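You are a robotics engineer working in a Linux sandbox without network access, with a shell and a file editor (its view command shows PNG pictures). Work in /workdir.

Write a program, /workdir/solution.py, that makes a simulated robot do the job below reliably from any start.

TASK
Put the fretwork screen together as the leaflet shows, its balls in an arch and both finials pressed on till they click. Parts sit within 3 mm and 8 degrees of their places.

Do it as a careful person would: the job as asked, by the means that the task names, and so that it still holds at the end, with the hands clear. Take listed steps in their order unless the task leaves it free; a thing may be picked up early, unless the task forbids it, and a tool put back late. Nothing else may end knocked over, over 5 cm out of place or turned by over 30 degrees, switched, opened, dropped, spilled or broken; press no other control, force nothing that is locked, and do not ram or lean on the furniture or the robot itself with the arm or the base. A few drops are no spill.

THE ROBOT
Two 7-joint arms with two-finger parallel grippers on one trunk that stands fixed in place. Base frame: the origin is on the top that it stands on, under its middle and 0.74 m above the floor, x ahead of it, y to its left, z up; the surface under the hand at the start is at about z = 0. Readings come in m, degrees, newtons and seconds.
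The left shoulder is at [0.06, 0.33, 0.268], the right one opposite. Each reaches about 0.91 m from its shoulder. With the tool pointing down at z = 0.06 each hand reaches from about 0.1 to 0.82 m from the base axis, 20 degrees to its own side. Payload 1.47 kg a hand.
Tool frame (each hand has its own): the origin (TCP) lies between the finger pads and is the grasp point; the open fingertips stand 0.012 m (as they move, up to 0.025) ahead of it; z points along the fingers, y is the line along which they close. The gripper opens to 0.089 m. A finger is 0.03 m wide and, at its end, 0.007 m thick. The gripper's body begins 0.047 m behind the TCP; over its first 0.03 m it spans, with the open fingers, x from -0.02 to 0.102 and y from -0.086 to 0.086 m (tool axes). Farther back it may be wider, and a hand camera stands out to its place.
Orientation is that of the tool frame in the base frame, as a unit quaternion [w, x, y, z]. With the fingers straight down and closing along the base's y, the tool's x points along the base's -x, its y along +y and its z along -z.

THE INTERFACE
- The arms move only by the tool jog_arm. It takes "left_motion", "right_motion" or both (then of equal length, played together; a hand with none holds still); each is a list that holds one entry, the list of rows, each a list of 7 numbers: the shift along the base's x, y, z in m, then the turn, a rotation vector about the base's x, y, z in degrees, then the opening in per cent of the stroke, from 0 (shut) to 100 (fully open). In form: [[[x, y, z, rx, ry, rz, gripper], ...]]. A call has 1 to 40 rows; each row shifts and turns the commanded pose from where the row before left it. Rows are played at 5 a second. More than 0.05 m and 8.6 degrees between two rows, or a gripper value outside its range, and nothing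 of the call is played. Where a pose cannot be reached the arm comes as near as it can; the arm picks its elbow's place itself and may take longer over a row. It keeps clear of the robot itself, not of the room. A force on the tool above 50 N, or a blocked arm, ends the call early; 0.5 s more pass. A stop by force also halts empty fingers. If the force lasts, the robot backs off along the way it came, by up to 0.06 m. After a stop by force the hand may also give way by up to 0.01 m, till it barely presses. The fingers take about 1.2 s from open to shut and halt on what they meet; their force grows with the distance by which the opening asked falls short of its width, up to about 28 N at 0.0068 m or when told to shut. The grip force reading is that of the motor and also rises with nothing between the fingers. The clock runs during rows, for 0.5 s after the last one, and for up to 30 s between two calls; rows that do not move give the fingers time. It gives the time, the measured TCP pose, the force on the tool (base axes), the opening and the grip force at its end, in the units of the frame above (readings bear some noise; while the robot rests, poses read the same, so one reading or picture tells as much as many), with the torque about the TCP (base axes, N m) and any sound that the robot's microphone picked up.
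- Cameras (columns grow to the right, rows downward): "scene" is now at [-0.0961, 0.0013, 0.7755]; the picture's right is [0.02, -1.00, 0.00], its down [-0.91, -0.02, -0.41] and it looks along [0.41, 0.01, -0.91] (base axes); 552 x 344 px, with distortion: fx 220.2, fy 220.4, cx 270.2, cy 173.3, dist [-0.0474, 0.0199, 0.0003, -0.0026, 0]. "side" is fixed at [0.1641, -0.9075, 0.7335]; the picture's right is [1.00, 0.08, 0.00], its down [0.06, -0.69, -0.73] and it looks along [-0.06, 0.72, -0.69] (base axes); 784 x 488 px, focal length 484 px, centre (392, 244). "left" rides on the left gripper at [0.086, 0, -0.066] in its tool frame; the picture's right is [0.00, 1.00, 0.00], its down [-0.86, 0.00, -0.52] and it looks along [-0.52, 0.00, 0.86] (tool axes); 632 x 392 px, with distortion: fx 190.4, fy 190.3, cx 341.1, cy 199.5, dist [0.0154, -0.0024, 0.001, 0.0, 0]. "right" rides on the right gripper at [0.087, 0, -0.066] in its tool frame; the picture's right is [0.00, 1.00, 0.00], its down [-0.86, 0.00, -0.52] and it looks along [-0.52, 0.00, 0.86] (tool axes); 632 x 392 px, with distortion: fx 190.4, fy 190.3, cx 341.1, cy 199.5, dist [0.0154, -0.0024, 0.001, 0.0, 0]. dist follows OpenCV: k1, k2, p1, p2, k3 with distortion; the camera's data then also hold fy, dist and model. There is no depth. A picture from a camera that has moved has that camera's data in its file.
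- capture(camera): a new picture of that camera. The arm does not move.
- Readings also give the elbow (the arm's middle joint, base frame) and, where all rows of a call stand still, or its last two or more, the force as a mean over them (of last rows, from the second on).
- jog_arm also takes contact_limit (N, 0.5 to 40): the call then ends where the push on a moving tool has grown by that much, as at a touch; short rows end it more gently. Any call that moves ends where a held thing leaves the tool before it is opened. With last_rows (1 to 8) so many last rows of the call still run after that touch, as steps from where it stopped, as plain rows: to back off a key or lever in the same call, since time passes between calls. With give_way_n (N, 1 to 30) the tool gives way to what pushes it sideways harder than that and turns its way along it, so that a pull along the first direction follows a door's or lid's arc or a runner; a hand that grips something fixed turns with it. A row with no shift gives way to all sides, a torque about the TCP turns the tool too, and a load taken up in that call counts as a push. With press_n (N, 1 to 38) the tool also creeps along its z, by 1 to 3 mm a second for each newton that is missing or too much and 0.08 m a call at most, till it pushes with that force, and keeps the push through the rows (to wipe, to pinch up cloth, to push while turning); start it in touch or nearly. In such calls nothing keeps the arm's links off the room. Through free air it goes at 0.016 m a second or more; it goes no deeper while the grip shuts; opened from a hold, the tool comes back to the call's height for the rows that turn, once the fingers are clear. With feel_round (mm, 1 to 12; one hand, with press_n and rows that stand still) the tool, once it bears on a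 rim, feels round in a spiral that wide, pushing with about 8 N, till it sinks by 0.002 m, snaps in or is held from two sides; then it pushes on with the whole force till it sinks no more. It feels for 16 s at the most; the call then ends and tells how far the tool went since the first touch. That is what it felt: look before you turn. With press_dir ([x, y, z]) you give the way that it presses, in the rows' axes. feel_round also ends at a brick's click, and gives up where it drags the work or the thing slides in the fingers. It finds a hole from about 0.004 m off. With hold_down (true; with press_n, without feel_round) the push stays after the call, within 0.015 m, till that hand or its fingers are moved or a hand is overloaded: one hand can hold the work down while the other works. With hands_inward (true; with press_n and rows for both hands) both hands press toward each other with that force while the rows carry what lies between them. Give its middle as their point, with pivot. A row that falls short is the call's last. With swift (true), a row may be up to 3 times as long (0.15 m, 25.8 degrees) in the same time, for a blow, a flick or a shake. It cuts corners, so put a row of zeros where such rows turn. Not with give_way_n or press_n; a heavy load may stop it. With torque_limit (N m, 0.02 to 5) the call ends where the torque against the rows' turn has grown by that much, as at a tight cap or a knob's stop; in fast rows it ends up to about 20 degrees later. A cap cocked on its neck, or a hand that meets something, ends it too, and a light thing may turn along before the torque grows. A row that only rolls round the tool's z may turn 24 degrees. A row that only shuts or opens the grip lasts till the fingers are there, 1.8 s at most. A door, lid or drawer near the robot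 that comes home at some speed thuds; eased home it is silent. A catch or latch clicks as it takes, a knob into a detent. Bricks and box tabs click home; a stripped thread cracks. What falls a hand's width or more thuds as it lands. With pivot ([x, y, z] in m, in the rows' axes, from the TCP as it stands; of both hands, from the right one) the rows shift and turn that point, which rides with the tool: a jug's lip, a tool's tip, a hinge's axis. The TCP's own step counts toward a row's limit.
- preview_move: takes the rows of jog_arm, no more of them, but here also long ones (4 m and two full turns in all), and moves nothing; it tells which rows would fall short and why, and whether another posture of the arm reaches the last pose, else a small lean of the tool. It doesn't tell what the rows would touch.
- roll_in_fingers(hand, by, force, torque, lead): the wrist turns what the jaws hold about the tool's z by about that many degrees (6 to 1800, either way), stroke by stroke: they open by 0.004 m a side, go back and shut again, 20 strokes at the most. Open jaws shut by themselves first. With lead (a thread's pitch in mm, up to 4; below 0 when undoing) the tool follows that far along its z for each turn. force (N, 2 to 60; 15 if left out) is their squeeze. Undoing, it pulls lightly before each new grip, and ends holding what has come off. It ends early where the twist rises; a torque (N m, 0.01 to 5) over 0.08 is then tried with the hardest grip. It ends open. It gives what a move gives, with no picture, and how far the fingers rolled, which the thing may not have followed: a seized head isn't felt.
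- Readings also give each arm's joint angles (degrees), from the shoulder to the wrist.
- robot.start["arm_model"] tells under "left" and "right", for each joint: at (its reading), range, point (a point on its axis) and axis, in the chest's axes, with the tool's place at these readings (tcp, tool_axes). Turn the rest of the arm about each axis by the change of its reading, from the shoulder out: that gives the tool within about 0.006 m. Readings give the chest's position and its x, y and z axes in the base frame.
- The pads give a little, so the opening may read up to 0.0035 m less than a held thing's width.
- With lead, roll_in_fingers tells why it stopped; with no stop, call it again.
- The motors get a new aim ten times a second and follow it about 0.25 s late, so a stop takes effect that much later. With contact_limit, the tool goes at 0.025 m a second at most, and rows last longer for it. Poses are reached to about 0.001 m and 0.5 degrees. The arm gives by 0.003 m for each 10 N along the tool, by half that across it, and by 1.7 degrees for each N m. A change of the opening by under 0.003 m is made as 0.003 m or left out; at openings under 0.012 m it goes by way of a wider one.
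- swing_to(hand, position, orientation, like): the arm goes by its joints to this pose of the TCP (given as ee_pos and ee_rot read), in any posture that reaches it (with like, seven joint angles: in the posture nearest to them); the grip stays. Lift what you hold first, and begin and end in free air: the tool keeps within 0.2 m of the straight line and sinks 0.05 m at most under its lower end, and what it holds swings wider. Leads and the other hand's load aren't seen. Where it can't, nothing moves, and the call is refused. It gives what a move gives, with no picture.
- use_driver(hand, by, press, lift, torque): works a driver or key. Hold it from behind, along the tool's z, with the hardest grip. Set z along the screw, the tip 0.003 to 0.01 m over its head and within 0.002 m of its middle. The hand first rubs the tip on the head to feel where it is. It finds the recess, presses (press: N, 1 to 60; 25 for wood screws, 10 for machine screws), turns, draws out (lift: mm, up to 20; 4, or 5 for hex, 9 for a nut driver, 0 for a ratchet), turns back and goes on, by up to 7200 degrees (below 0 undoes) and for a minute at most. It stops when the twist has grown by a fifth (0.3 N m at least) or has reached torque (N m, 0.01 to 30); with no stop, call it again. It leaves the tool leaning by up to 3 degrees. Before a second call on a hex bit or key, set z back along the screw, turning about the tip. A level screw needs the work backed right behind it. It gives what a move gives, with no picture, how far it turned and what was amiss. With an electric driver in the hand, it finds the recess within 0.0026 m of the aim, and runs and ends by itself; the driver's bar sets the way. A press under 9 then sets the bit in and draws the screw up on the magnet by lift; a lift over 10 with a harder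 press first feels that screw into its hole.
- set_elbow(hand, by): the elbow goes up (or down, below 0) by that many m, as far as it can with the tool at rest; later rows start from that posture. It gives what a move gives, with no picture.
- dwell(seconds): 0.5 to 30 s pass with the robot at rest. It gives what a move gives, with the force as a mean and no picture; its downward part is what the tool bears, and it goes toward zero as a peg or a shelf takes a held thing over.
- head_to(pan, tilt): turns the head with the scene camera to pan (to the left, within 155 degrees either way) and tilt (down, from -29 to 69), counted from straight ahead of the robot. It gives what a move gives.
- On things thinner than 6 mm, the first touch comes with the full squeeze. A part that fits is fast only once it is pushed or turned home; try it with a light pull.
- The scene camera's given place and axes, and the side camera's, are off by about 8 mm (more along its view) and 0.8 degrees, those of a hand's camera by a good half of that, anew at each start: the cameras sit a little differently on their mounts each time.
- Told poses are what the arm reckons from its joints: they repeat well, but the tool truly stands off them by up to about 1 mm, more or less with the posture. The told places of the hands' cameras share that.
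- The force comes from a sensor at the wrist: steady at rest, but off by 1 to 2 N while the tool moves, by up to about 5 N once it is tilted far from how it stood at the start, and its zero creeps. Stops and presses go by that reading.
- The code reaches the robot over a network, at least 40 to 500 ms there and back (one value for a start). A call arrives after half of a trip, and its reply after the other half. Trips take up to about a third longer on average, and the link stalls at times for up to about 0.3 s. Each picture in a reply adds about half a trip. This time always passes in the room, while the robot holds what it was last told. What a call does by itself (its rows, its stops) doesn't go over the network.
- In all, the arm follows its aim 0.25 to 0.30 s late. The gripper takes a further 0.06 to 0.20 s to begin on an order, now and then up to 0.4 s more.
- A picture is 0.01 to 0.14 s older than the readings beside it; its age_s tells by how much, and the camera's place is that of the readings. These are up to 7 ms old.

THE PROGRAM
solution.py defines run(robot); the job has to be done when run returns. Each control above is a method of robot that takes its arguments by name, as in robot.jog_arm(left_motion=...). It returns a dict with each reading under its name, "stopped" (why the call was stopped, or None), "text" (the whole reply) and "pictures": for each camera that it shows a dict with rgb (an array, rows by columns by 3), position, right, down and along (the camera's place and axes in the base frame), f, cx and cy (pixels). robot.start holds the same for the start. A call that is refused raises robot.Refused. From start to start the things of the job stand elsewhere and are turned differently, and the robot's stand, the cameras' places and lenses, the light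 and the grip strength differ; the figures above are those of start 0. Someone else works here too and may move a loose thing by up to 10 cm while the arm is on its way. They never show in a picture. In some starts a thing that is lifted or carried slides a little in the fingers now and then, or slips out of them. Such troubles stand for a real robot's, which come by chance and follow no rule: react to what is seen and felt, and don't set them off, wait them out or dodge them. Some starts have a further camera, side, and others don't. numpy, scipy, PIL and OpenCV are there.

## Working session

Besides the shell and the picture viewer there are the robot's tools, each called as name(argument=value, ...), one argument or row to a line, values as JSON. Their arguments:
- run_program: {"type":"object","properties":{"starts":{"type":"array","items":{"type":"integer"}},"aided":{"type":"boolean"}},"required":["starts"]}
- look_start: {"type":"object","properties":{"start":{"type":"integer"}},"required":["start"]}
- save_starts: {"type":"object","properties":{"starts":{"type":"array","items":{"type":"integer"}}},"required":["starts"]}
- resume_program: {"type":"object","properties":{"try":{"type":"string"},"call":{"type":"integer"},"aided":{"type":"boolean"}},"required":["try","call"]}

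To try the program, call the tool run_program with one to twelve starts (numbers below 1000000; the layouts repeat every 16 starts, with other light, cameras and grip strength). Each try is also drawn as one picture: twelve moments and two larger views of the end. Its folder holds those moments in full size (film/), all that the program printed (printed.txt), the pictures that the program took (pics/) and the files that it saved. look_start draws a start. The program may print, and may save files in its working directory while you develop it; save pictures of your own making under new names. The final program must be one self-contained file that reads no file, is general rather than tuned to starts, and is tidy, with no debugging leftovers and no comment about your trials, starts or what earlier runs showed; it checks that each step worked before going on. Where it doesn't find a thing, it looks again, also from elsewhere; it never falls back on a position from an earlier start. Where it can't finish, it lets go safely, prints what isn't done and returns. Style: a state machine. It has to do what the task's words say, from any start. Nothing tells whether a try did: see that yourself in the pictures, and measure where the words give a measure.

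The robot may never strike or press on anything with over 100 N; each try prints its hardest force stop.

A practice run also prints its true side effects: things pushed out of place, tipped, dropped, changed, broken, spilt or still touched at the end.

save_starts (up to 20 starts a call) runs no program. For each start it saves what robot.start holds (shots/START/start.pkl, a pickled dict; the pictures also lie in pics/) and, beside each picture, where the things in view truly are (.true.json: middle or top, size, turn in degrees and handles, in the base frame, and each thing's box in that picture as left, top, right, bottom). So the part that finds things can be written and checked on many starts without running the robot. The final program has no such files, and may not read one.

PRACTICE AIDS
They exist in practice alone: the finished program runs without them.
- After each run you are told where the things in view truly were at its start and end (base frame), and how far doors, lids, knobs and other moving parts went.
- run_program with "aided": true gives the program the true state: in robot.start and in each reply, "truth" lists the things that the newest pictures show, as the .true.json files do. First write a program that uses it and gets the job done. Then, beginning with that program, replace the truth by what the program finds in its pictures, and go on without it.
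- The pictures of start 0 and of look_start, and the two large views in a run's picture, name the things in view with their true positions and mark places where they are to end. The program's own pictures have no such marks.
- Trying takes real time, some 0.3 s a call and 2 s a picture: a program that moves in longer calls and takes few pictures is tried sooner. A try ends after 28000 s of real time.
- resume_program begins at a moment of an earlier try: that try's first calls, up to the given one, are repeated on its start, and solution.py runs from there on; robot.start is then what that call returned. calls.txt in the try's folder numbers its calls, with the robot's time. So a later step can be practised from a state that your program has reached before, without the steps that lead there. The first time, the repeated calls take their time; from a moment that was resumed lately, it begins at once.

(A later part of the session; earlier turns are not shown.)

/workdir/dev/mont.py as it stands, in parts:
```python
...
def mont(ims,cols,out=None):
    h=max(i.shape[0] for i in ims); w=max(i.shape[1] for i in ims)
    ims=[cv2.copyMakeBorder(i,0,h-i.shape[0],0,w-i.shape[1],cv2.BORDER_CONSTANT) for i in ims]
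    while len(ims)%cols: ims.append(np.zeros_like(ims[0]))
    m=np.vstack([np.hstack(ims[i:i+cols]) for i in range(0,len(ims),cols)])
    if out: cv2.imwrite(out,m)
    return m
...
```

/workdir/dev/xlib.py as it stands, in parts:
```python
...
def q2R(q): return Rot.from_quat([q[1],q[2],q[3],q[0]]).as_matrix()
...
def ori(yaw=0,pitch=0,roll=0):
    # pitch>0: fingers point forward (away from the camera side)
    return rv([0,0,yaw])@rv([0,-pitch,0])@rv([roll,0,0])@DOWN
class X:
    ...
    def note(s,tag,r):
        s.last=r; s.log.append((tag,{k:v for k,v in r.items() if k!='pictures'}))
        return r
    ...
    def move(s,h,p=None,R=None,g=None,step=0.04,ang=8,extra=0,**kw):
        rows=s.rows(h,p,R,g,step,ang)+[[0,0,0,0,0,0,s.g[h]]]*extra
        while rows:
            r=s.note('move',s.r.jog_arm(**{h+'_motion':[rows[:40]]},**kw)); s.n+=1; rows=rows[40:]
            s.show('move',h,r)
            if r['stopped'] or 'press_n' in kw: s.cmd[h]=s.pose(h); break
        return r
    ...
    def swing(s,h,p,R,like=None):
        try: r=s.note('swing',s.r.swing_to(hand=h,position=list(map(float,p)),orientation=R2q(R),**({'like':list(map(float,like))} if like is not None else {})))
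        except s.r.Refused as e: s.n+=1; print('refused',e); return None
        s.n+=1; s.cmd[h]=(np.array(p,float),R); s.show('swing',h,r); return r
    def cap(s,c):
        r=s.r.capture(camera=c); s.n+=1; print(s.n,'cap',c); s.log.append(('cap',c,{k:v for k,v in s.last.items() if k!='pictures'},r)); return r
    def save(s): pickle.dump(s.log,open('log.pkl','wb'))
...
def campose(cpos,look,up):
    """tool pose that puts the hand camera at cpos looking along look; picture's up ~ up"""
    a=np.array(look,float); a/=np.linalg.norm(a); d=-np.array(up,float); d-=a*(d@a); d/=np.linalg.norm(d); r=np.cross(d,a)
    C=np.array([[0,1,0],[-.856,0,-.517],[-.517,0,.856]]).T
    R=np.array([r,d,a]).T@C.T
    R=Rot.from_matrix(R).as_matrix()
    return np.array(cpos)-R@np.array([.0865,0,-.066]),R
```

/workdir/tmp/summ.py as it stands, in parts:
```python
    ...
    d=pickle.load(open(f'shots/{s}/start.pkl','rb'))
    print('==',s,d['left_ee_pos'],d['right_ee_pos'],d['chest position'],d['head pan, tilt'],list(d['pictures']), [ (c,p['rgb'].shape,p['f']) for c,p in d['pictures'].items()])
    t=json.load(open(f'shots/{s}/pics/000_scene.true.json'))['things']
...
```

```bash
cd /workdir; mkdir -p src; cat > dev/kin0.py <<'E'
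import numpy as np
def rot_y(a):
    c,s=np.cos(a),np.sin(a); o,i=np.zeros_like(c),np.ones_like(c)
    return np.stack([c,o,s,o,i,o,-s,o,c],-1).reshape(np.shape(a)+(3,3))
def rot_z(a):
    c,s=np.cos(a),np.sin(a); o,i=np.zeros_like(c),np.ones_like(c)
    return np.stack([c,-s,o,s,c,o,o,o,i],-1).reshape(np.shape(a)+(3,3))
UP=np.array([.0525,0,.293]); FORE=np.array([-.0775,0,.3425]); HANDV=np.array([-.076,0,.247]); R0=np.diag([-1.,-1,1])
LIM=np.array([[-175,175],[-116,118],[-175,175],[-3,181],[-175,175],[-95,178],[-175,175]],float)
SIGN={'left':np.array([-1,1,-1,1,-1,1,-1.]),'right':np.ones(7)}
SH={'left':np.array([.06,.33,.268]),'right':np.array([.06,-.33,.268])}
def frames(h,q):
    a=np.radians(np.atleast_2d(q)*SIGN[h]); R=[rot_z(a[:,0])]
    for i in range(1,7): R.append(R[-1]@(rot_y if i%2 else rot_z)(a[:,i]))
    S=np.broadcast_to(SH[h],(len(a),3)); E=S+R[2]@UP; W=E+R[3]@FORE; T=W+R[5]@HANDV
    R[6]=R[6]@R0
    return np.stack([S,S,S,E,E,W,T],1),np.stack([R[0],R[1],R[2],R[3],R[4],R[5],R[6]],1)
def ik(h,p,R,step=3.):
    q7=np.radians(np.arange(-174,174.1,step)); R6=R@R0@rot_z(-q7); W=p-SH[h]-R6@HANDV; d=np.linalg.norm(W,axis=1)
    e,f=np.linalg.norm(UP),np.linalg.norm(FORE)
    with np.errstate(invalid='ignore'):
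        q4=np.arccos((d*d-e*e-f*f)/(2*e*f))+np.arctan2(UP[0],UP[2])-np.arctan2(FORE[0],FORE[2])
        w4=rot_y(-q4)@UP+FORE; W6=np.einsum('nji,nj->ni',R6,W)
        sp=np.arccos(w4[:,2]/np.hypot(W6[:,0],W6[:,2])); out=[]
    for s in (1,-1):
        q6=np.arctan2(-W6[:,0],W6[:,2])+s*sp; R5=R6@rot_y(-q6); W5=np.einsum('nji,nj->ni',R5,W)
        q5=np.arctan2(W5[:,1],-W5[:,0]); R3=R5@rot_z(-q5)@rot_y(-q4)
        for t in (1,-1):
            q2=t*np.arccos(np.clip(R3[:,2,2],-1,1)); q1=np.arctan2(t*R3[:,1,2],t*R3[:,0,2]); q3=np.arctan2(t*R3[:,2,1],-t*R3[:,2,0])
            out.append(np.stack([q1,q2,q3,q4,q5,q6,q7],1))
    q=np.degrees(np.concatenate(out))*SIGN[h]; q=(q-LIM[:,0]+2)%360+LIM[:,0]-2
    return q[np.all((q>=LIM[:,0])&(q<=LIM[:,1]),1)]
E
cat > tmp/k.py <<'E'
import sys; sys.path.insert(0,'dev')
from kin0 import *; from xlib import *
import pickle,time
for s in (0,5,7):
  d=pickle.load(open(f'shots/{s}/start.pkl','rb'))
  for h in SH:
    q=np.array(d[h+'_joint angles']); P,R=frames(h,q); print(P[0,6]-d[h+'_ee_pos'],np.abs(R[0,6]-q2R(d[h+'_ee_rot'])).max(),P[0,3]-d[h+'_elbow'])
    t=time.time(); Q=ik(h,P[0,6],R[0,6]); t=time.time()-t; i=np.abs(Q-q).max(1).argmin(); print(len(Q),t,q,Q[i], np.abs(frames(h,Q)[0][:,6]-P[0,6]).max())
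E
python3 tmp/k.py
cat > dev/e3.py <<'E'
def run(robot):
    x=X(robot); rng=np.random.default_rng(1)
    def sw(h,p,R,want):
        Q=ik(h,np.array(p),R); Q=Q[np.all((Q>LIM[:,0]+5)&(Q<LIM[:,1]-5),1)]
        P,_=frames(h,Q); Q=Q[(P[:,3,2]>0.40)&(np.abs(P[:,3,1])<0.6)]
        if not len(Q): print('no ik'); return
        q=Q[np.abs(Q-want).sum(1).argmin()]; t=x.last['clock']; q0=np.array(x.last[h+'_joint angles'])
        r=x.swing(h,p,R,q)
        if r: print('   like err',np.round(np.array(r[h+'_joint angles'])-q,1),'dt %.1f'%(r['clock']-t),'dq',np.abs(q-q0).max().round())
    x.move('right',[0.33,-0.30,0.36],ori())
    for obs,h,sg in (('left','right',-1),('right','left',1)):
        p,R=campose([0.33,-sg*0.22,0.40],[-0.1,sg,0.05],[0,0,-1])
        sw(obs,p,R,np.array([60,-20,-20,130,-20,50,-60]) if obs=='left' else np.array([100,-40,-40,140,-40,40,-130]))
        for i in range(14):
            q0=np.array(x.last[h+'_joint angles'])
            p=[rng.uniform(0.25,0.42),sg*rng.uniform(0.25,0.5),rng.uniform(0.36,0.5)]
            R=ori(rng.uniform(-180,180),rng.uniform(-35,35))
            sw(h,p,R,np.array([rng.uniform(-50,50),-30,rng.uniform(-60,60),130,0,80,q0[6]]))
            x.cap(obs); x.cap('side'); x.cap('scene')
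        sw(h,[0.35,sg*0.3,0.38],ori(-sg*90),np.array([0,-30,0,130,0,80,0]))
    x.save()
E
cat dev/xlib.py dev/kin0.py dev/e3.py > solution.py
```

```text
[-0.0004 -0.0001 -0.0007] 0.0016370445483132774 [-0.0004 -0.0002 -0.0002]
164 0.0005605220794677734 [  81.4  -39.8  -50.1  130.1  -30.    79.6 -135.2] [  81.696   -40.0185  -50.2585  130.0744  -30.2132   79.7369 -135.    ] 5.551115123125783e-16
[-0.0002  0.0001 -0.0001] 0.0016854581078036457 [ 0.0004 -0.0005 -0.0003]
140 0.000339508056640625 [  57.4  -10.2  -27.7  116.    -4.9   73.2 -148.4] [  65.4068  -11.0917  -34.908   115.963    -6.5637   73.3639 -147.    ] 6.661338147750939e-16
[ 0.0006  0.0007 -0.    ] 0.0016242945731134181 [-0.0003 -0.0001  0.0001]
84 0.00041961669921875 [  41.7   20.1    6.6   83.1   -2.3   76.9 -131.6] [  43.1376   20.0499    4.7969   83.1042   -1.6625   76.8832 -132.    ] 4.440892098500626e-16
[-0.0001  0.0002 -0.0007] 0.0008477055221464498 [ 0.0003  0.0003 -0.0003]
143 0.00031447410583496094 [-85.3 -14.1  -3.3 127.6  -0.8  66.6  91.9] [-80.0475 -14.2269  -8.1123 127.5929  -2.0883  66.631   93.    ] 5.412337245047638e-16
[-0.0001  0.0001  0.0001] 0.0017605376157595013 [-0.0001  0.     -0.0005]
142 0.0003383159637451172 [-86.8 -15.2  -1.8 121.   -0.5  74.2  91.7] [-80.7518 -15.3229  -7.1343 120.9927  -1.9638  74.2326  93.    ] 5.967448757360216e-16
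[ 0.      0.0004 -0.0003] 0.0003620543315543557 [ 0.0002 -0.0003 -0.0003]
98 0.00032448768615722656 [  47.5    8.2    4.2   87.9   -0.6   83.9 -128.3] [  53.7108    8.1881   -2.6765   87.9004    0.3854   83.8984 -129.    ] 6.106226635438361e-16
```

run_program(
  starts=[15],
)

```text
start 15: the program ran to its end; ended at 139 s after 117 calls; force stops 0; side effects: none; picture: runs/004_start15/film.png
truly, at the start (base frame, m): low spindle middle [0.315, 0.475, 0.086], turned -83.0 degrees; maple ball middle [0.351, 0.158, 0.016], turned 178.0 degrees; middle spindle middle [0.299, 0.594, 0.086], turned -83.0 degrees; maple ball middle [0.341, -0.211, 0.016], turned 100.0 degrees; high spindle middle [0.323, 0.415, 0.086], turned -83.0 degrees; maple ball middle [0.091, -0.061, 0.016], turned -180.0 degrees; middle spindle middle [0.307, 0.534, 0.086], turned -83.0 degrees; maple ball middle [0.096, -0.232, 0.016], turned 86.0 degrees; low spindle middle [0.385, 0.514, 0.086], turned -83.0 degrees; maple ball middle [0.263, -0.354, 0.016], turned 165.0 degrees; end post middle [0.376, 0.588, 0.095], turned -83.0 degrees; end post middle [0.395, 0.44, 0.095], turned -83.0 degrees; top rail middle [0.279, 0.143, 0.009], turned -85.0 degrees; acorn finial middle [0.22, -0.281, 0.024], turned 76.0 degrees; acorn finial middle [0.093, -0.168, 0.012], turned 82.0 degrees; leaflet middle [0.506, -0.176, 0.133], turned -90.0 degrees
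truly, at the end (base frame, m): low spindle middle [0.315, 0.475, 0.086], turned -83.0 degrees; maple ball middle [0.351, 0.158, 0.016], turned 178.0 degrees; middle spindle middle [0.299, 0.594, 0.086], turned -83.0 degrees; maple ball middle [0.341, -0.211, 0.016], turned 100.0 degrees; high spindle middle [0.323, 0.415, 0.086], turned -83.0 degrees; maple ball middle [0.091, -0.061, 0.016], turned -180.0 degrees; middle spindle middle [0.307, 0.534, 0.086], turned -83.0 degrees; maple ball middle [0.096, -0.232, 0.016], turned 86.0 degrees; low spindle middle [0.385, 0.514, 0.086], turned -83.0 degrees; maple ball middle [0.263, -0.354, 0.016], turned 165.0 degrees; end post middle [0.376, 0.588, 0.095], turned -83.0 degrees; end post middle [0.395, 0.44, 0.095], turned -83.0 degrees; top rail middle [0.279, 0.143, 0.009], turned -85.0 degrees; acorn finial middle [0.22, -0.281, 0.024], turned 76.0 degrees; acorn finial middle [0.093, -0.168, 0.012], turned 82.0 degrees; leaflet middle [0.506, -0.176, 0.133], turned -90.0 degrees
.2, 0.2] T [-0.01, 0.0, -0.01] gap 0.0888 0.0 q [28, -55, -18, 128, -15, 105, 61] {}
   like err [-2.7  0.6  0.9  0.4  1.  -0.7 -1.9] dt 4.3 dq 106.0
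86 cap right
87 cap side
88 cap scene
89 swing left t 112.5 stop None pos [0.3806 0.3814 0.3803] err [-0.1 -0.  -0.6] [-0.2 -0.1  0.2] F [-0.1, -0.1, 0.2] T [0.03, 0.0, -0.02] gap 0.0888 0.0 q [-17, -34, 4, 124, 5, 84, -26] {}
   like err [ 1.3 -0.  -0.9  0.2 -0.5 -0.2  0.7] dt 4.0 dq 88.0
90 cap right
91 cap side
92 cap scene
93 swing left t 117.9 stop None pos [0.271  0.4342 0.3867] err [-0.2  0.8  0.4] [0.1 0.1 0.1] F [-0.1, 0.4, 0.3] T [-0.06, -0.02, -0.01] gap 0.0888 0.1 q [9, -37, -12, 122, -20, 109, 138] {}
   like err [-0.8  0.3  0.4 -0.1  0.1 -0.1 -0.3] dt 5.4 dq 164.0
94 cap right
95 cap side
96 cap scene
97 swing left t 121.8 stop None pos [0.4161 0.4059 0.4578] err [ 0.4 -0.4  0.7] [-0.  -0.  -0.1] F [0.6, 0.6, 0.5] T [-0.07, 0.07, 0.0] gap 0.0888 0.0 q [-77, -9, 57, 82, 5, 116, 169] {}
   like err [ 2.7  0.7 -1.9 -0.1 -0.5 -0.1  0.7] dt 3.9 dq 89.0
98 cap right
99 cap side
100 cap scene
101 swing left t 125.5 stop None pos [0.2841 0.497  0.4662] err [-0.1 -0.1  0. ] [ 0.  -0.3 -0.3] F [0.3, 0.1, 0.4] T [0.02, 0.06, -0.03] gap 0.0888 0.0 q [-18, -33, -16, 106, 1, 104, 98] {}
   like err [-1.4  0.1  0.7  0.1  0.6 -0.2 -0.9] dt 3.7 dq 74.0
102 cap right
103 cap side
104 cap scene
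105 swing left t 129.5 stop None pos [0.3352 0.2534 0.4292] err [-0.4 -0.8  0.1] [ 0.2 -0.  -0.2] F [-0.3, -0.4, -0.2] T [0.07, -0.04, 0.0] gap 0.0888 0.1 q [26, -46, -4, 125, -6, 86, 12] {}
   like err [-0.6  0.1  0.4 -0.   0.2  0.1 -0.5] dt 4.0 dq 86.0
106 cap right
107 cap side
108 cap scene
109 swing left t 132.8 stop None pos [0.2857 0.4766 0.3622] err [ 0.1  0.3 -0.2] [-0.2 -0.2 -0. ] F [2.2, -0.1, 0.1] T [0.04, 0.28, -0.19] gap 0.0888 0.0 q [-30, -30, -22, 125, 20, 100, 63] {}
   like err [-0.1  0.  -0.1  0.1  0.2 -0.  -0.3] dt 3.3 dq 56.0
110 cap right
111 cap side
112 cap scene
113 swing left t 135.7 stop None pos [0.3533 0.4513 0.4479] err [ 0.3 -0.2 -0.3] [ 0.2  0.2 -0.1] F [0.6, -0.2, 0.1] T [0.03, 0.09, -0.04] gap 0.0888 0.1 q [-44, -30, 5, 110, 21, 99, 94] {}
   like err [ 1.2  0.2 -0.6 -0.1 -0.6 -0.2  0.5] dt 2.9 dq 30.0
114 cap right
115 cap side
116 cap scene
117 swing left t 138.8 stop None pos [0.3503 0.2998 0.3801] err [ 0.3 -0.2  0.1] [ 0.2  0.  -0. ] F [0.1, -0.1, 0.2] T [0.02, 0.01, -0.01] gap 0.0888 0.1 q [-2, -35, 5, 123, 3, 92, 92] {}
   like err [-1.3 -0.   0.9  0.   0.4 -0.  -0.5] dt 3.1 dq 44.0
```

```bash
cd /workdir; grep -c refused runs/004_start15/printed.txt; grep 'like err' runs/004_start15/printed.txt | awk '{print $(NF-2),$NF}' | tr '\n' ';'; cat > dev/cam0.py <<'E'
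import numpy as np
def project(pic,P):
    C=np.array([pic['right'],pic['down'],pic['along']],float); X=(P-np.array(pic['position']))@C.T
    z=np.maximum(X[...,2],1e-4); x,y=X[...,0]/z,X[...,1]/z; r2=np.minimum(x*x+y*y,6)
    k=pic.get('dist',[0]*5); g=1+k[0]*r2+k[1]*r2*r2
    u=x*g+2*k[2]*x*y+k[3]*(r2+2*x*x); v=y*g+k[2]*(r2+2*y*y)+2*k[3]*x*y
    return np.stack([pic['f']*u+pic['cx'],pic.get('fy',pic['f'])*v+pic['cy']],-1),X[...,2]
E
cat > tmp/carve.py <<'E'
import sys; sys.path.insert(0,'dev')
from kin0 import *; from cam0 import *; from mont import mont
import pickle,cv2
log=[l for l in pickle.load(open('runs/004_start15/log.pkl','rb')) if l[0]=='cap']
views=[(l[1],l[2],l[3]['pictures'][l[1]]) for l in log]
for s in range(16):
    d=pickle.load(open(f'shots/{s}/start.pkl','rb'))
    for c in ('scene','side'): views.append((c,d,d['pictures'][c]))
def bg(pic):
    im=cv2.GaussianBlur(pic['rgb'].astype(np.float32),(0,0),0.8)+4
    return np.log(im[...,1]/im[...,2])
ims=[]
for i in (0,1,2,45,46,47):
    c,d,p=views[i]; ims.append(cv2.resize(p['rgb'][...,::-1],(600,375))); 
mont(ims,3,'tmp/a.png')
masks=[bg(p)>0.62 for c,d,p in views]
boxes=[((-.1,-.15,-.14),(.1,.15,.08)),((-.1,-.15,-.08),(.1,.15,.24)),((-.08,-.15,.15),(.14,.15,.37)),((-.16,-.15,-.08),(.08,.15,.22)),None,((-.15,-.15,-.08),(.08,.15,.12)),((-.12,-.12,-.17),(.14,.12,.04))]
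boxes[4]=((-.1,-.15,-.22),(.1,.15,.08))
out=[]
for k in range(7):
    lo,hi=map(np.array,boxes[k]); ax=[np.arange(a,b,0.005) for a,b in zip(lo,hi)]
    G=np.stack(np.meshgrid(*ax,indexing='ij'),-1); cnt=np.zeros(G.shape[:3]); 
    for (c,d,p),m in zip(views,masks):
        for h in SH:
            if c==h: continue
            P,R=frames(h,d[h+'_joint angles']); o=P[0,5] if k==4 else P[0,k]
            uv,z=project(p,G@R[0,k].T+o); u,v=np.round(uv[...,0]).astype(int),np.round(uv[...,1]).astype(int)
            ok=(z>0.03)&(u>=0)&(v>=0)&(u<m.shape[1])&(v<m.shape[0])
            cnt[ok]+=m[v[ok],u[ok]]
    out.append((ax,cnt))
pickle.dump(out,open('tmp/carve.pkl','wb'))
ims=[]
for a in (0,1):
  for k,(ax,cnt) in enumerate(out):
    pr=cnt.min(a); im=(255*np.exp(-pr/2.5)).astype(np.uint8).T[::-1]; im=cv2.cvtColor(cv2.resize(im,None,fx=4,fy=4,interpolation=0),cv2.COLOR_GRAY2BGR)
    hx=ax[1-a]; vz=ax[2]
    for t in np.arange(-.4,.41,.05):
        col=(0,0,255) if abs(t)<1e-6 else (255,120,0)
        u=int((t-hx[0])/.005*4+2); v=int(im.shape[0]-((t-vz[0])/.005*4+2))
        cv2.line(im,(u,0),(u,999),col,1); cv2.line(im,(0,v),(999,v),col,1)
        cv2.putText(im,'%d'%round(t*100),(0,v),0,.35,(0,255,0))
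    cv2.putText(im,f'L{k+1} {"yx"[a]}z',(40,14),0,.5,(0,255,255)); ims.append(im)
mont(ims,7,'tmp/b.png')
E
python3 tmp/carve.py
```

```text
0
3.4 124.0;4.9 156.0;3.8 85.0;4.1 96.0;5.4 156.0;3.3 54.0;4.4 110.0;3.0 37.0;4.0 87.0;4.2 88.0;3.9 83.0;3.5 64.0;7.7 279.0;5.6 173.0;3.5 60.0;6.4 214.0;4.9 176.0;2.2 57.0;5.2 152.0;2.8 30.0;4.8 126.0;6.5 221.0;3.4 59.0;4.3 106.0;4.0 88.0;5.4 164.0;3.9 89.0;3.7 74.0;4.0 86.0;3.3 56.0;2.9 30.0;3.1 44.0;
```

View /workdir/tmp/a.png

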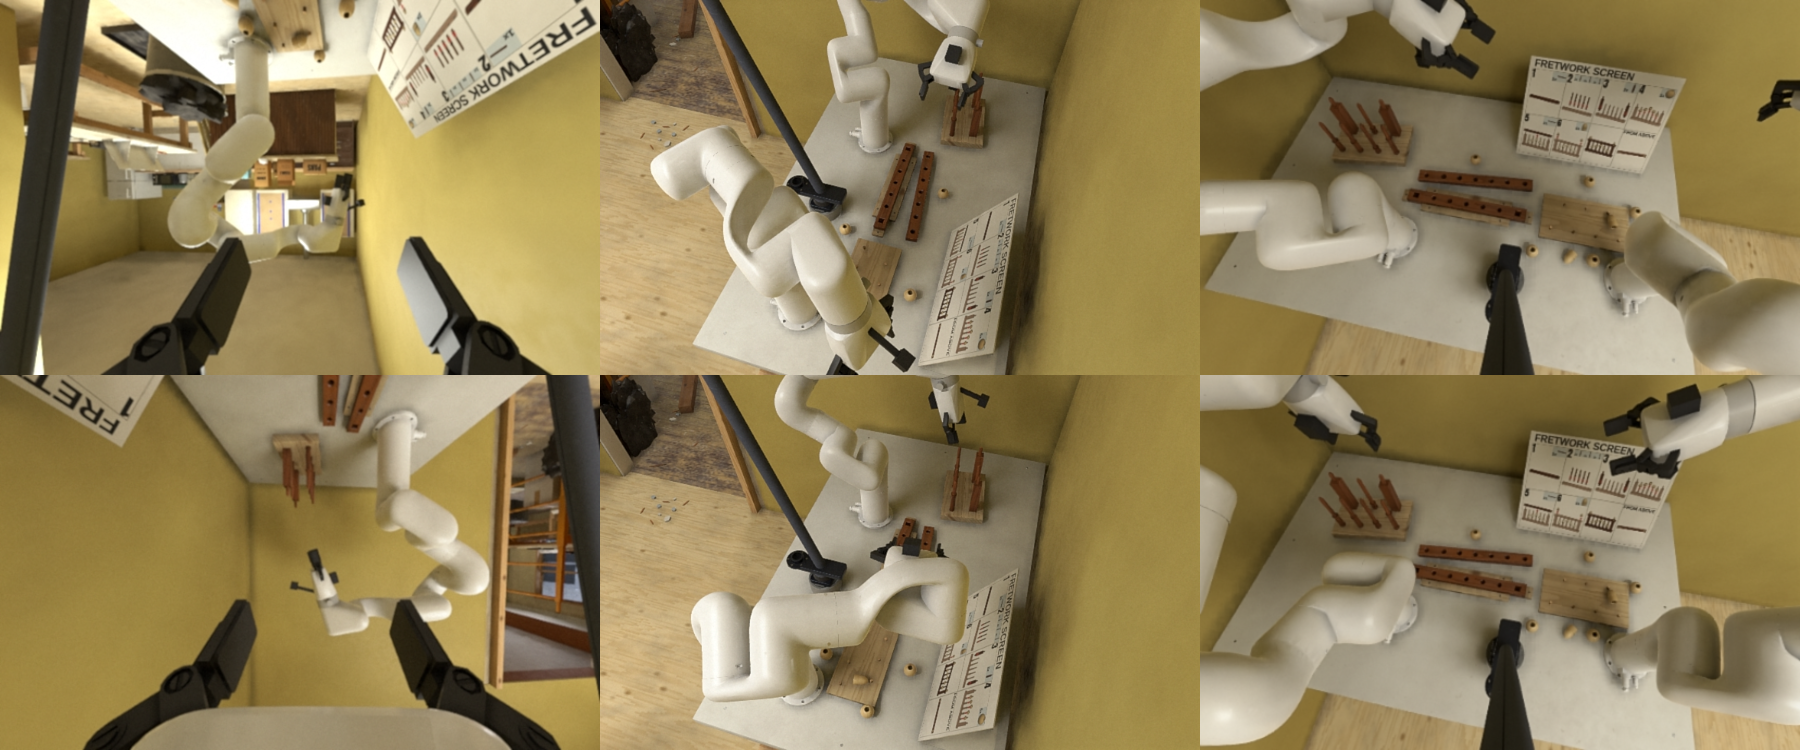

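View /workdir/tmp/b.png

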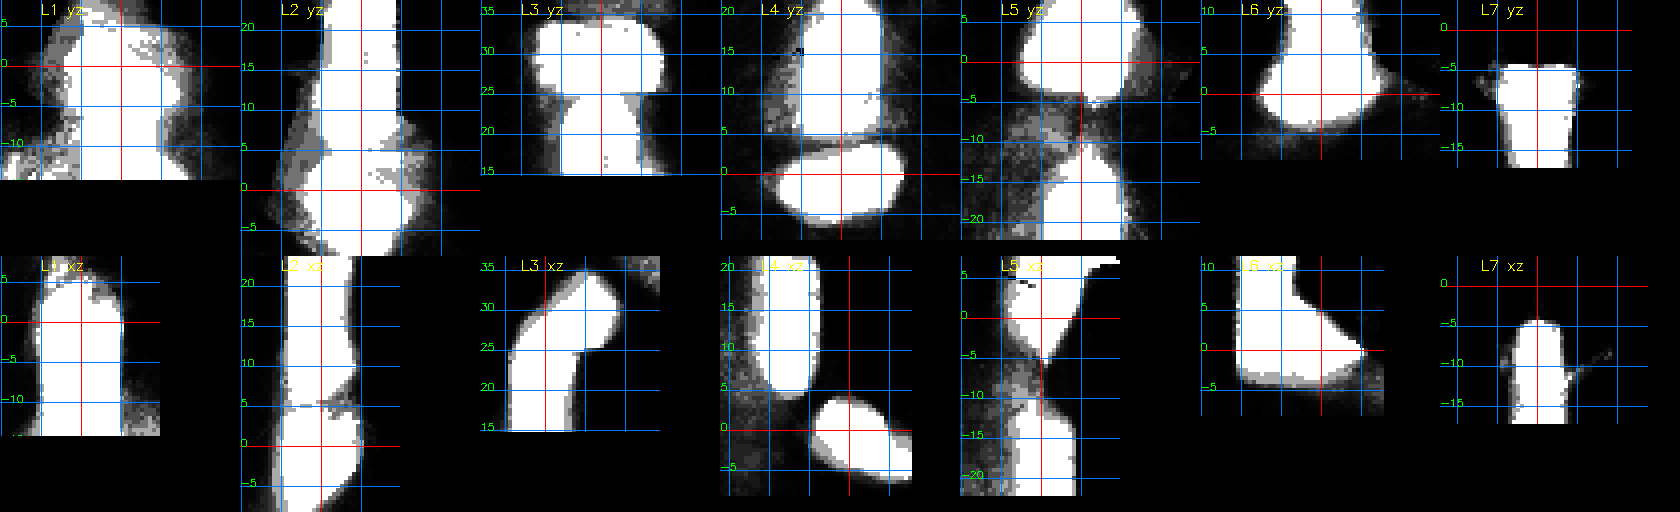

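```bash
cd /workdir; sed -i 's/uv,z=project(p,G@R\[0,k\].T+o)/uv,z=project(p,(G*[1,-1 if h=="left" else 1,1])@R[0,k].T+o)/; s/masks=\[bg(p)>0.62 for/masks=[(bg(p)>0.62)\&(cv2.blur(p["rgb"][...,1],(3,3))>55) for/' tmp/carve.py; sed -i 's/fx=4,fy=4/fx=5,fy=5/; s/\/.005\*4+2/\/.005*5+2.5/g; s/mont(ims,7,/mont(ims,7,/' tmp/carve.py; python3 tmp/carve.py
```

```text
(no output)
```

View /workdir/tmp/b.png

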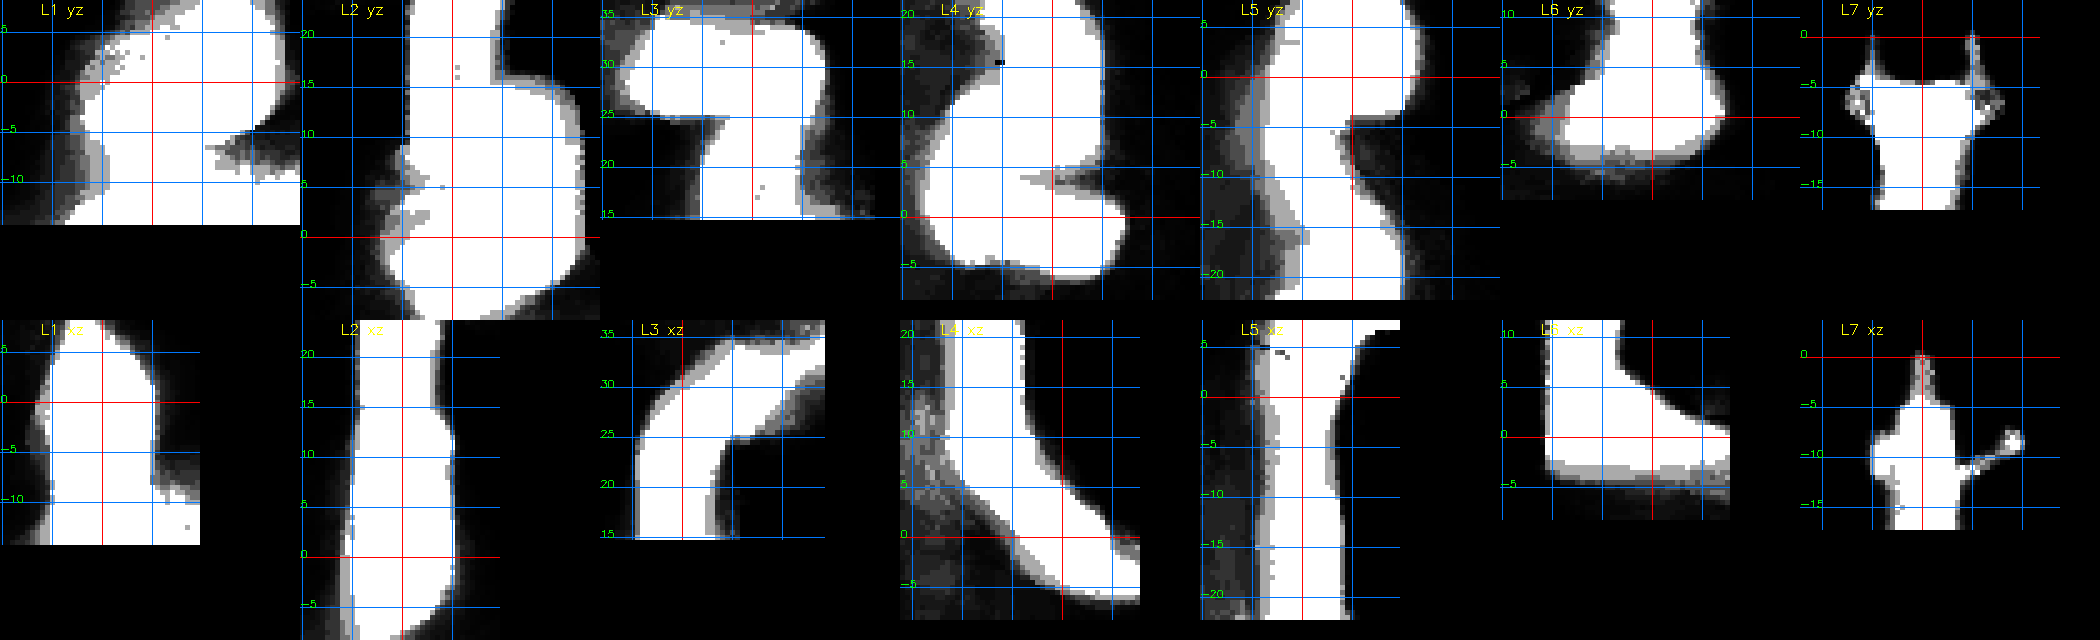

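```bash
cd /workdir; cat >> dev/cam0.py <<'E'
import cv2
def topview(pic,x0,x1,y0,y1,z,res,grid=0.1):
    xs=np.arange(x1,x0,-res); ys=np.arange(y1,y0,-res)
    G=np.stack([*np.meshgrid(xs,ys,indexing='ij'),np.full((len(xs),len(ys)),z)],-1)
    uv,d=project(pic,G); uv[d<0.02]=-9
    im=cv2.remap(np.ascontiguousarray(pic['rgb'][...,::-1]),uv[...,0].astype(np.float32),uv[...,1].astype(np.float32),cv2.INTER_CUBIC)
    if grid:
        ov=im.copy()
        for t in np.arange(-1.5,1.5,grid):
            r=int(round((x1-t)/res)); c=int(round((y1-t)/res))
            cv2.line(ov,(0,r),(9999,r),(255,0,0),1); cv2.line(ov,(c,0),(c,9999),(255,0,0),1)
            cv2.putText(im,'%g'%round(t*100,1),(0,r),0,.4,(0,0,255)); cv2.putText(im,'%g'%round(t*100,1),(c,10),0,.4,(0,0,255))
        im=cv2.addWeighted(im,.7,ov,.3,0)
    return im
E
cat > tmp/k.py <<'E'
import sys; sys.path.insert(0,'dev')
from cam0 import *; from mont import mont
import pickle
ims=[]
for s,c in ((0,'scene'),(11,'scene'),(15,'scene'),(13,'scene'),(11,'side'),(15,'side')):
    d=pickle.load(open(f'shots/{s}/start.pkl','rb')); ims.append(topview(d['pictures'][c],-.3,.8,-1.,1.05,0,.0026))
mont(ims,2,'tmp/a.png')
E
python3 tmp/k.py
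```

```text
(no output)
```

View /workdir/tmp/a.png

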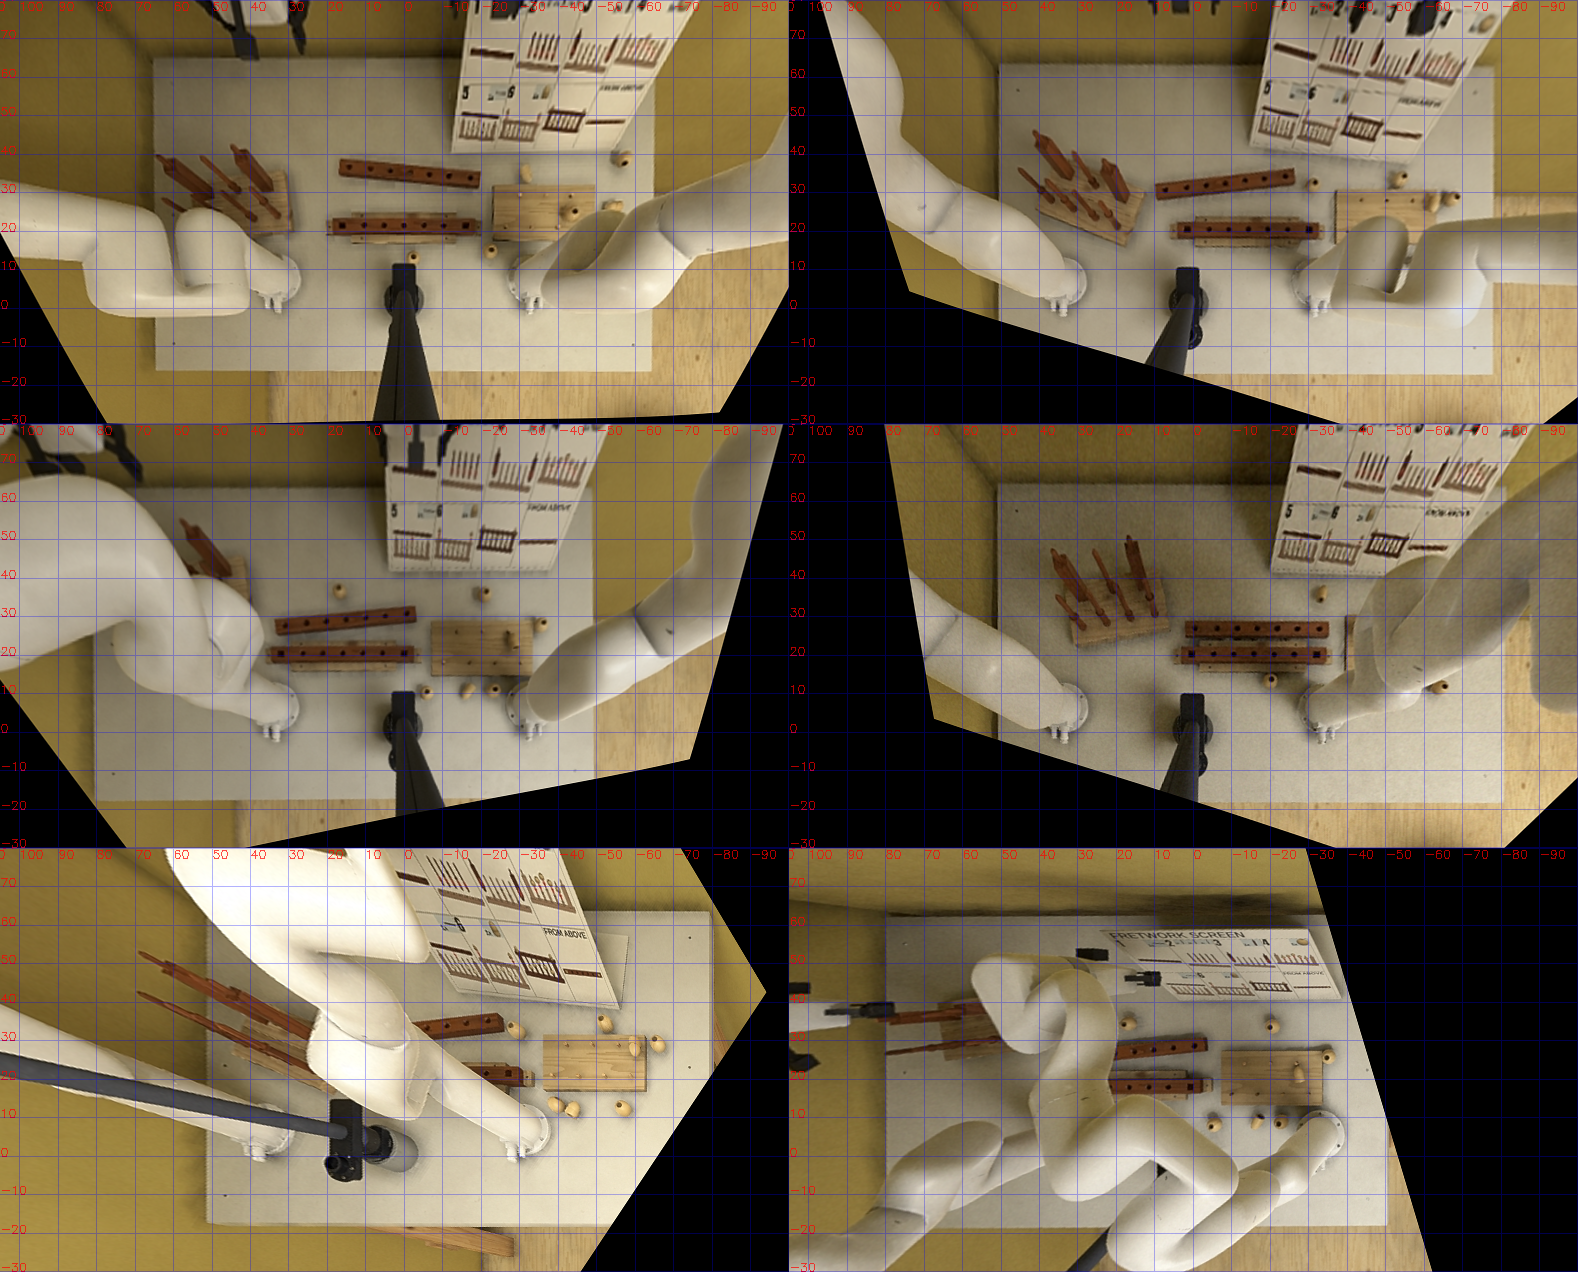

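```bash
cd /workdir
cat > tmp/k.py <<'E'
import sys; sys.path.insert(0,'dev')
from cam0 import *; from mont import mont; from xlib import q2R
import pickle
log=[l for l in pickle.load(open('runs/003_start0/log.pkl','rb')) if l[0]=='cap' and l[1]=='right']
ims=[]
for k,i in enumerate((0,1,2,3,5)):
    _,c,d,r=log[i]; pic=r['pictures'][c]; p=np.array(d['left_ee_pos']); R=q2R(d['left_ee_rot'])
    res=0.0005; a=np.arange(-.1,.12,res); z=np.arange(0.04,-.17,-res); Z,A=np.meshgrid(z,a,indexing='ij')
    G=np.stack([A,0*A,Z],-1) if k==0 else np.stack([0*A-0.0,A,Z],-1)
    uv,_=project(pic,G@R.T+p); im=cv2.remap(np.ascontiguousarray(pic['rgb'][...,::-1]),uv[...,0].astype(np.float32),uv[...,1].astype(np.float32),cv2.INTER_CUBIC)
    im=(255*(im/255.)**0.6).astype(np.uint8); ov=im.copy()
    for t in np.arange(-.2,.2,.02):
        r_=int(round((0.04-t)/res)); c_=int(round((t+.1)/res)); cv2.line(ov,(0,r_),(999,r_),(255,0,0)); cv2.line(ov,(c_,0),(c_,999),(255,0,0))
        cv2.putText(im,'%d'%round(t*100),(0,r_),0,.4,(0,0,255)); cv2.putText(im,'%d'%round(t*100),(c_,10),0,.4,(0,0,255))
    ims.append(cv2.addWeighted(im,.7,ov,.3,0))
ims.append(cv2.resize(cv2.imread('runs/004_start15/pics/'+sorted(f for f in __import__('os').listdir('runs/004_start15/pics') if f.endswith('side.png'))[1])[180:320,220:365],None,fx=3,fy=3,interpolation=cv2.INTER_CUBIC))
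mont(ims,3,'tmp/a.png')
E
python3 tmp/k.py
```

```text
(no output)
```

View /workdir/tmp/a.png

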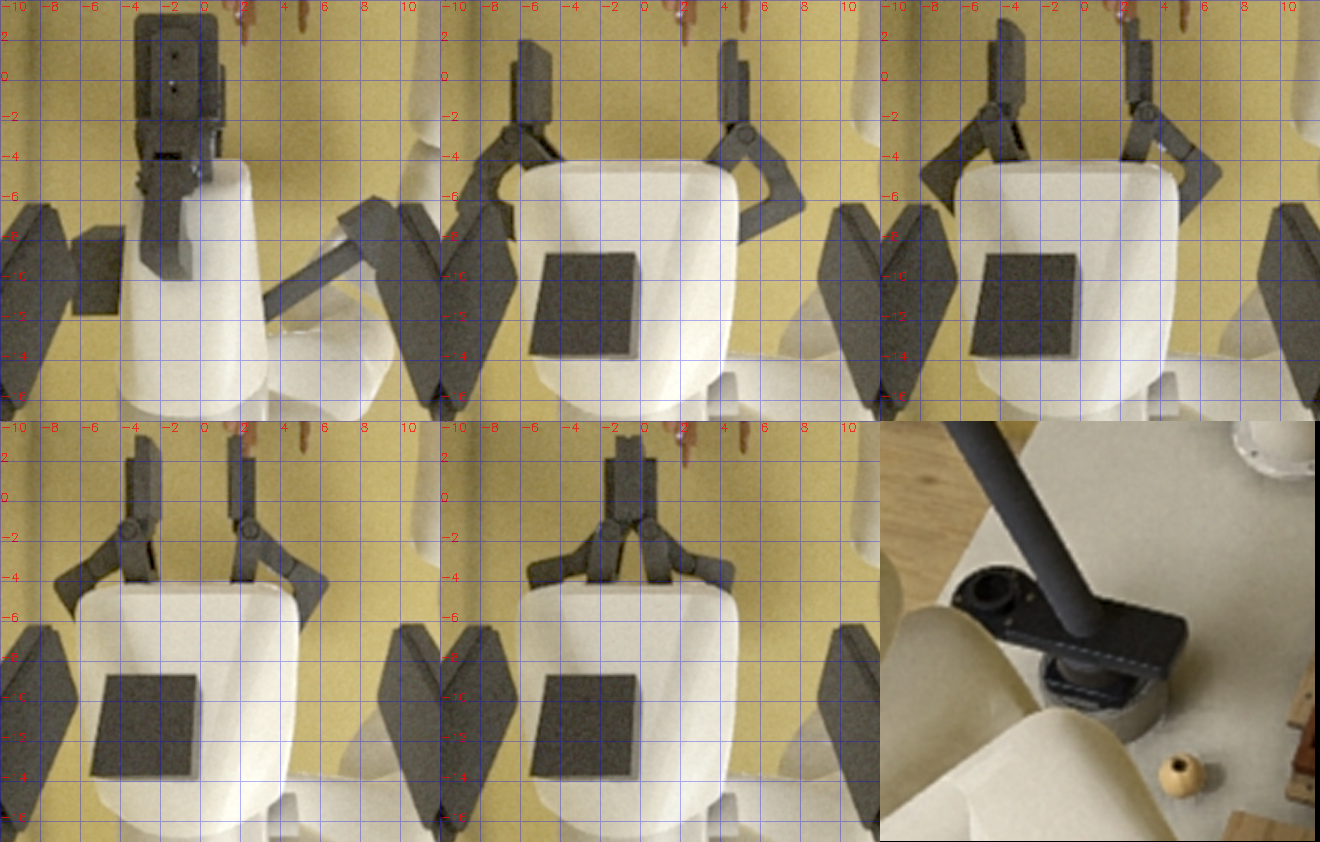

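```bash
cd /workdir; cat > tmp/k.py <<'E'
import sys; sys.path.insert(0,'dev')
from kin0 import *; from xlib import *
import pickle
log=[l[1] for l in pickle.load(open('runs/003_start0/log.pkl','rb')) if l[0]=='move']
def jac(h,q):
    P,R=frames(h,q); P,R=P[0],R[0]; A=np.array([R[i][:,1 if i%2 else 2]*SIGN[h][i] for i in range(7)])
    O=P.copy(); O[4]=P[5]
    return np.vstack([np.cross(A,P[6]-O).T,A.T]),P[6],R[6]
for a,b in zip(log,log[1:]):
  for h in SH:
    q=np.array(a[h+'_joint angles']); q1=np.array(b[h+'_joint angles'])
    if np.abs(q-q1).max()<3: continue
    _,p0,R0_=jac(h,q); J1,p1,R1=jac(h,q1); w=Rot.from_matrix(R1@R0_.T).as_rotvec(); q00=q.copy()
    for t in np.linspace(0,1,40).tolist()+[1,1]:
        J,p,R=jac(h,q); e=np.r_[p0+t*(p1-p0)-p,Rot.from_matrix(Rot.from_rotvec(w*t).as_matrix()@R0_@R.T).as_rotvec()]
        q=q+np.degrees(np.linalg.pinv(J)@e)
    print(h[0],'dt %.1f'%(b['clock']-a['clock']),q00.round(),'->',q1.round(),'diff',(q1-q).round(1))
E
python3 tmp/k.py
```

```text
l dt 1.5 [  81.  -40.  -50.  130.  -30.   80. -135.] -> [  80.  -48.  -34.  142.  -25.   82. -120.] diff [-0.  0.  0.  0.  0. -0. -0.]
r dt 3.6 [  53.  -38.  -20.  136.  -12.   81. -141.] -> [ 121.  -66.  -65.  148.  -61.   23. -175.] diff [ 12.6 -16.2 -11.2  -4.8 -44.9  12.4  32.6]
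l dt 2.8 [  80.  -48.  -34.  142.  -25.   82. -121.] -> [ 64. -42. -24. 143. -16.  77. -71.] diff [-0.2  0.1  0.1  0.   0.1 -0.  -0.1]
l dt 1.6 [ 64. -42. -24. 143. -16.  77. -71.] -> [ 56. -40. -17. 143. -11.  76. -45.] diff [-0.7  0.1  0.5  0.   0.3 -0.1 -0.4]
l dt 2.6 [ 56. -40. -17. 143. -11.  76. -45.] -> [ 40. -62. -29. 152. -26.  87. -55.] diff [ 0.9 -0.4 -0.5 -0.1 -0.5  0.4  0.7]
l dt 2.5 [ 40. -62. -29. 152. -26.  87. -55.] -> [ 37. -61. -39. 166. -35.  72. -55.] diff [ 0. -0. -0. -0. -0.  0.  0.]
l dt 2.2 [ 37. -61. -39. 166. -35.  72. -55.] -> [ 38. -62. -33. 160. -30.  80. -55.] diff [-0.4  0.2  0.2  0.   0.2 -0.2 -0.3]
l dt 1.6 [ 38. -62. -33. 160. -30.  80. -55.] -> [ 43. -56. -23. 133. -20. 101. -56.] diff [ 0.4 -0.1 -0.2 -0.  -0.2  0.1  0.3]
l dt 2.1 [ 43. -56. -23. 133. -20. 101. -56.] -> [ 54. -35.  -8. 126.  -4.  89. -42.] diff [-0.4  0.   0.3  0.   0.1 -0.  -0.2]
l dt 2.2 [ 54. -35.  -8. 126.  -4.  89. -42.] -> [ 56. -19.  -3. 100.  -1. 100. -37.] diff [-0.7  0.   0.5  0.   0.2 -0.  -0.2]
l dt 1.8 [ 56. -19.  -3. 100.  -1. 100. -37.] -> [ 54. -35.  -8. 126.  -5.  89. -42.] diff [ 1.  -0.1 -0.7 -0.  -0.4  0.   0.4]
l dt 2.1 [ 54. -35.  -8. 126.  -5.  89. -42.] -> [ 42. -56. -23. 133. -19. 101. -57.] diff [-0.4  0.1  0.1  0.   0.2 -0.1 -0.2]
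l dt 1.8 [ 42. -56. -23. 133. -19. 101. -57.] -> [ 38. -62. -35. 162. -32.  77. -55.] diff [ 0.3 -0.2 -0.2 -0.  -0.2  0.2  0.2]
l dt 2.9 [ 38. -62. -35. 162. -32.  77. -55.] -> [ 36. -60. -39. 166. -35.  72. -55.] diff [-0.3  0.2  0.3  0.   0.3 -0.2 -0.2]
l dt 1.2 [ 36. -60. -39. 166. -35.  72. -55.] -> [ 38. -62. -30. 155. -26.  84. -56.] diff [-0.7  0.3  0.4  0.1  0.4 -0.3 -0.5]
l dt 2.0 [ 38. -62. -30. 155. -26.  84. -56.] -> [ 33. -68. -37. 152. -34.  91. -65.] diff [ 0.6 -0.4 -0.3 -0.1 -0.4  0.4  0.5]
l dt 1.4 [ 33. -68. -37. 152. -34.  91. -65.] -> [ 30. -67. -48. 164. -45.  78. -64.] diff [ 0.1 -0.1 -0.1 -0.  -0.1  0.1  0.1]
l dt 2.3 [ 30. -67. -48. 164. -45.  78. -64.] -> [ 31. -68. -41. 158. -38.  85. -65.] diff [-0.5  0.3  0.2  0.1  0.3 -0.3 -0.4]
l dt 1.7 [ 31. -68. -41. 158. -38.  85. -65.] -> [ 37. -60. -28. 131. -25. 104. -66.] diff [ 0.5 -0.2 -0.1 -0.  -0.2  0.2  0.3]
l dt 2.5 [ 37. -60. -28. 131. -25. 104. -66.] -> [ 49. -34.  -4. 126.  -3.  89. -44.] diff [-0.9  0.   0.6  0.   0.4 -0.  -0.4]
l dt 2.1 [ 49. -34.  -4. 126.  -3.  89. -44.] -> [ 51. -20.   1. 103.   0.  97. -38.] diff [-0.6 -0.   0.5 -0.   0.2  0.  -0.2]
l dt 1.8 [ 51. -20.   1. 103.   0.  97. -38.] -> [ 50. -35.  -5. 126.  -3.  89. -44.] diff [ 1.3 -0.1 -0.9 -0.  -0.5  0.   0.6]
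```

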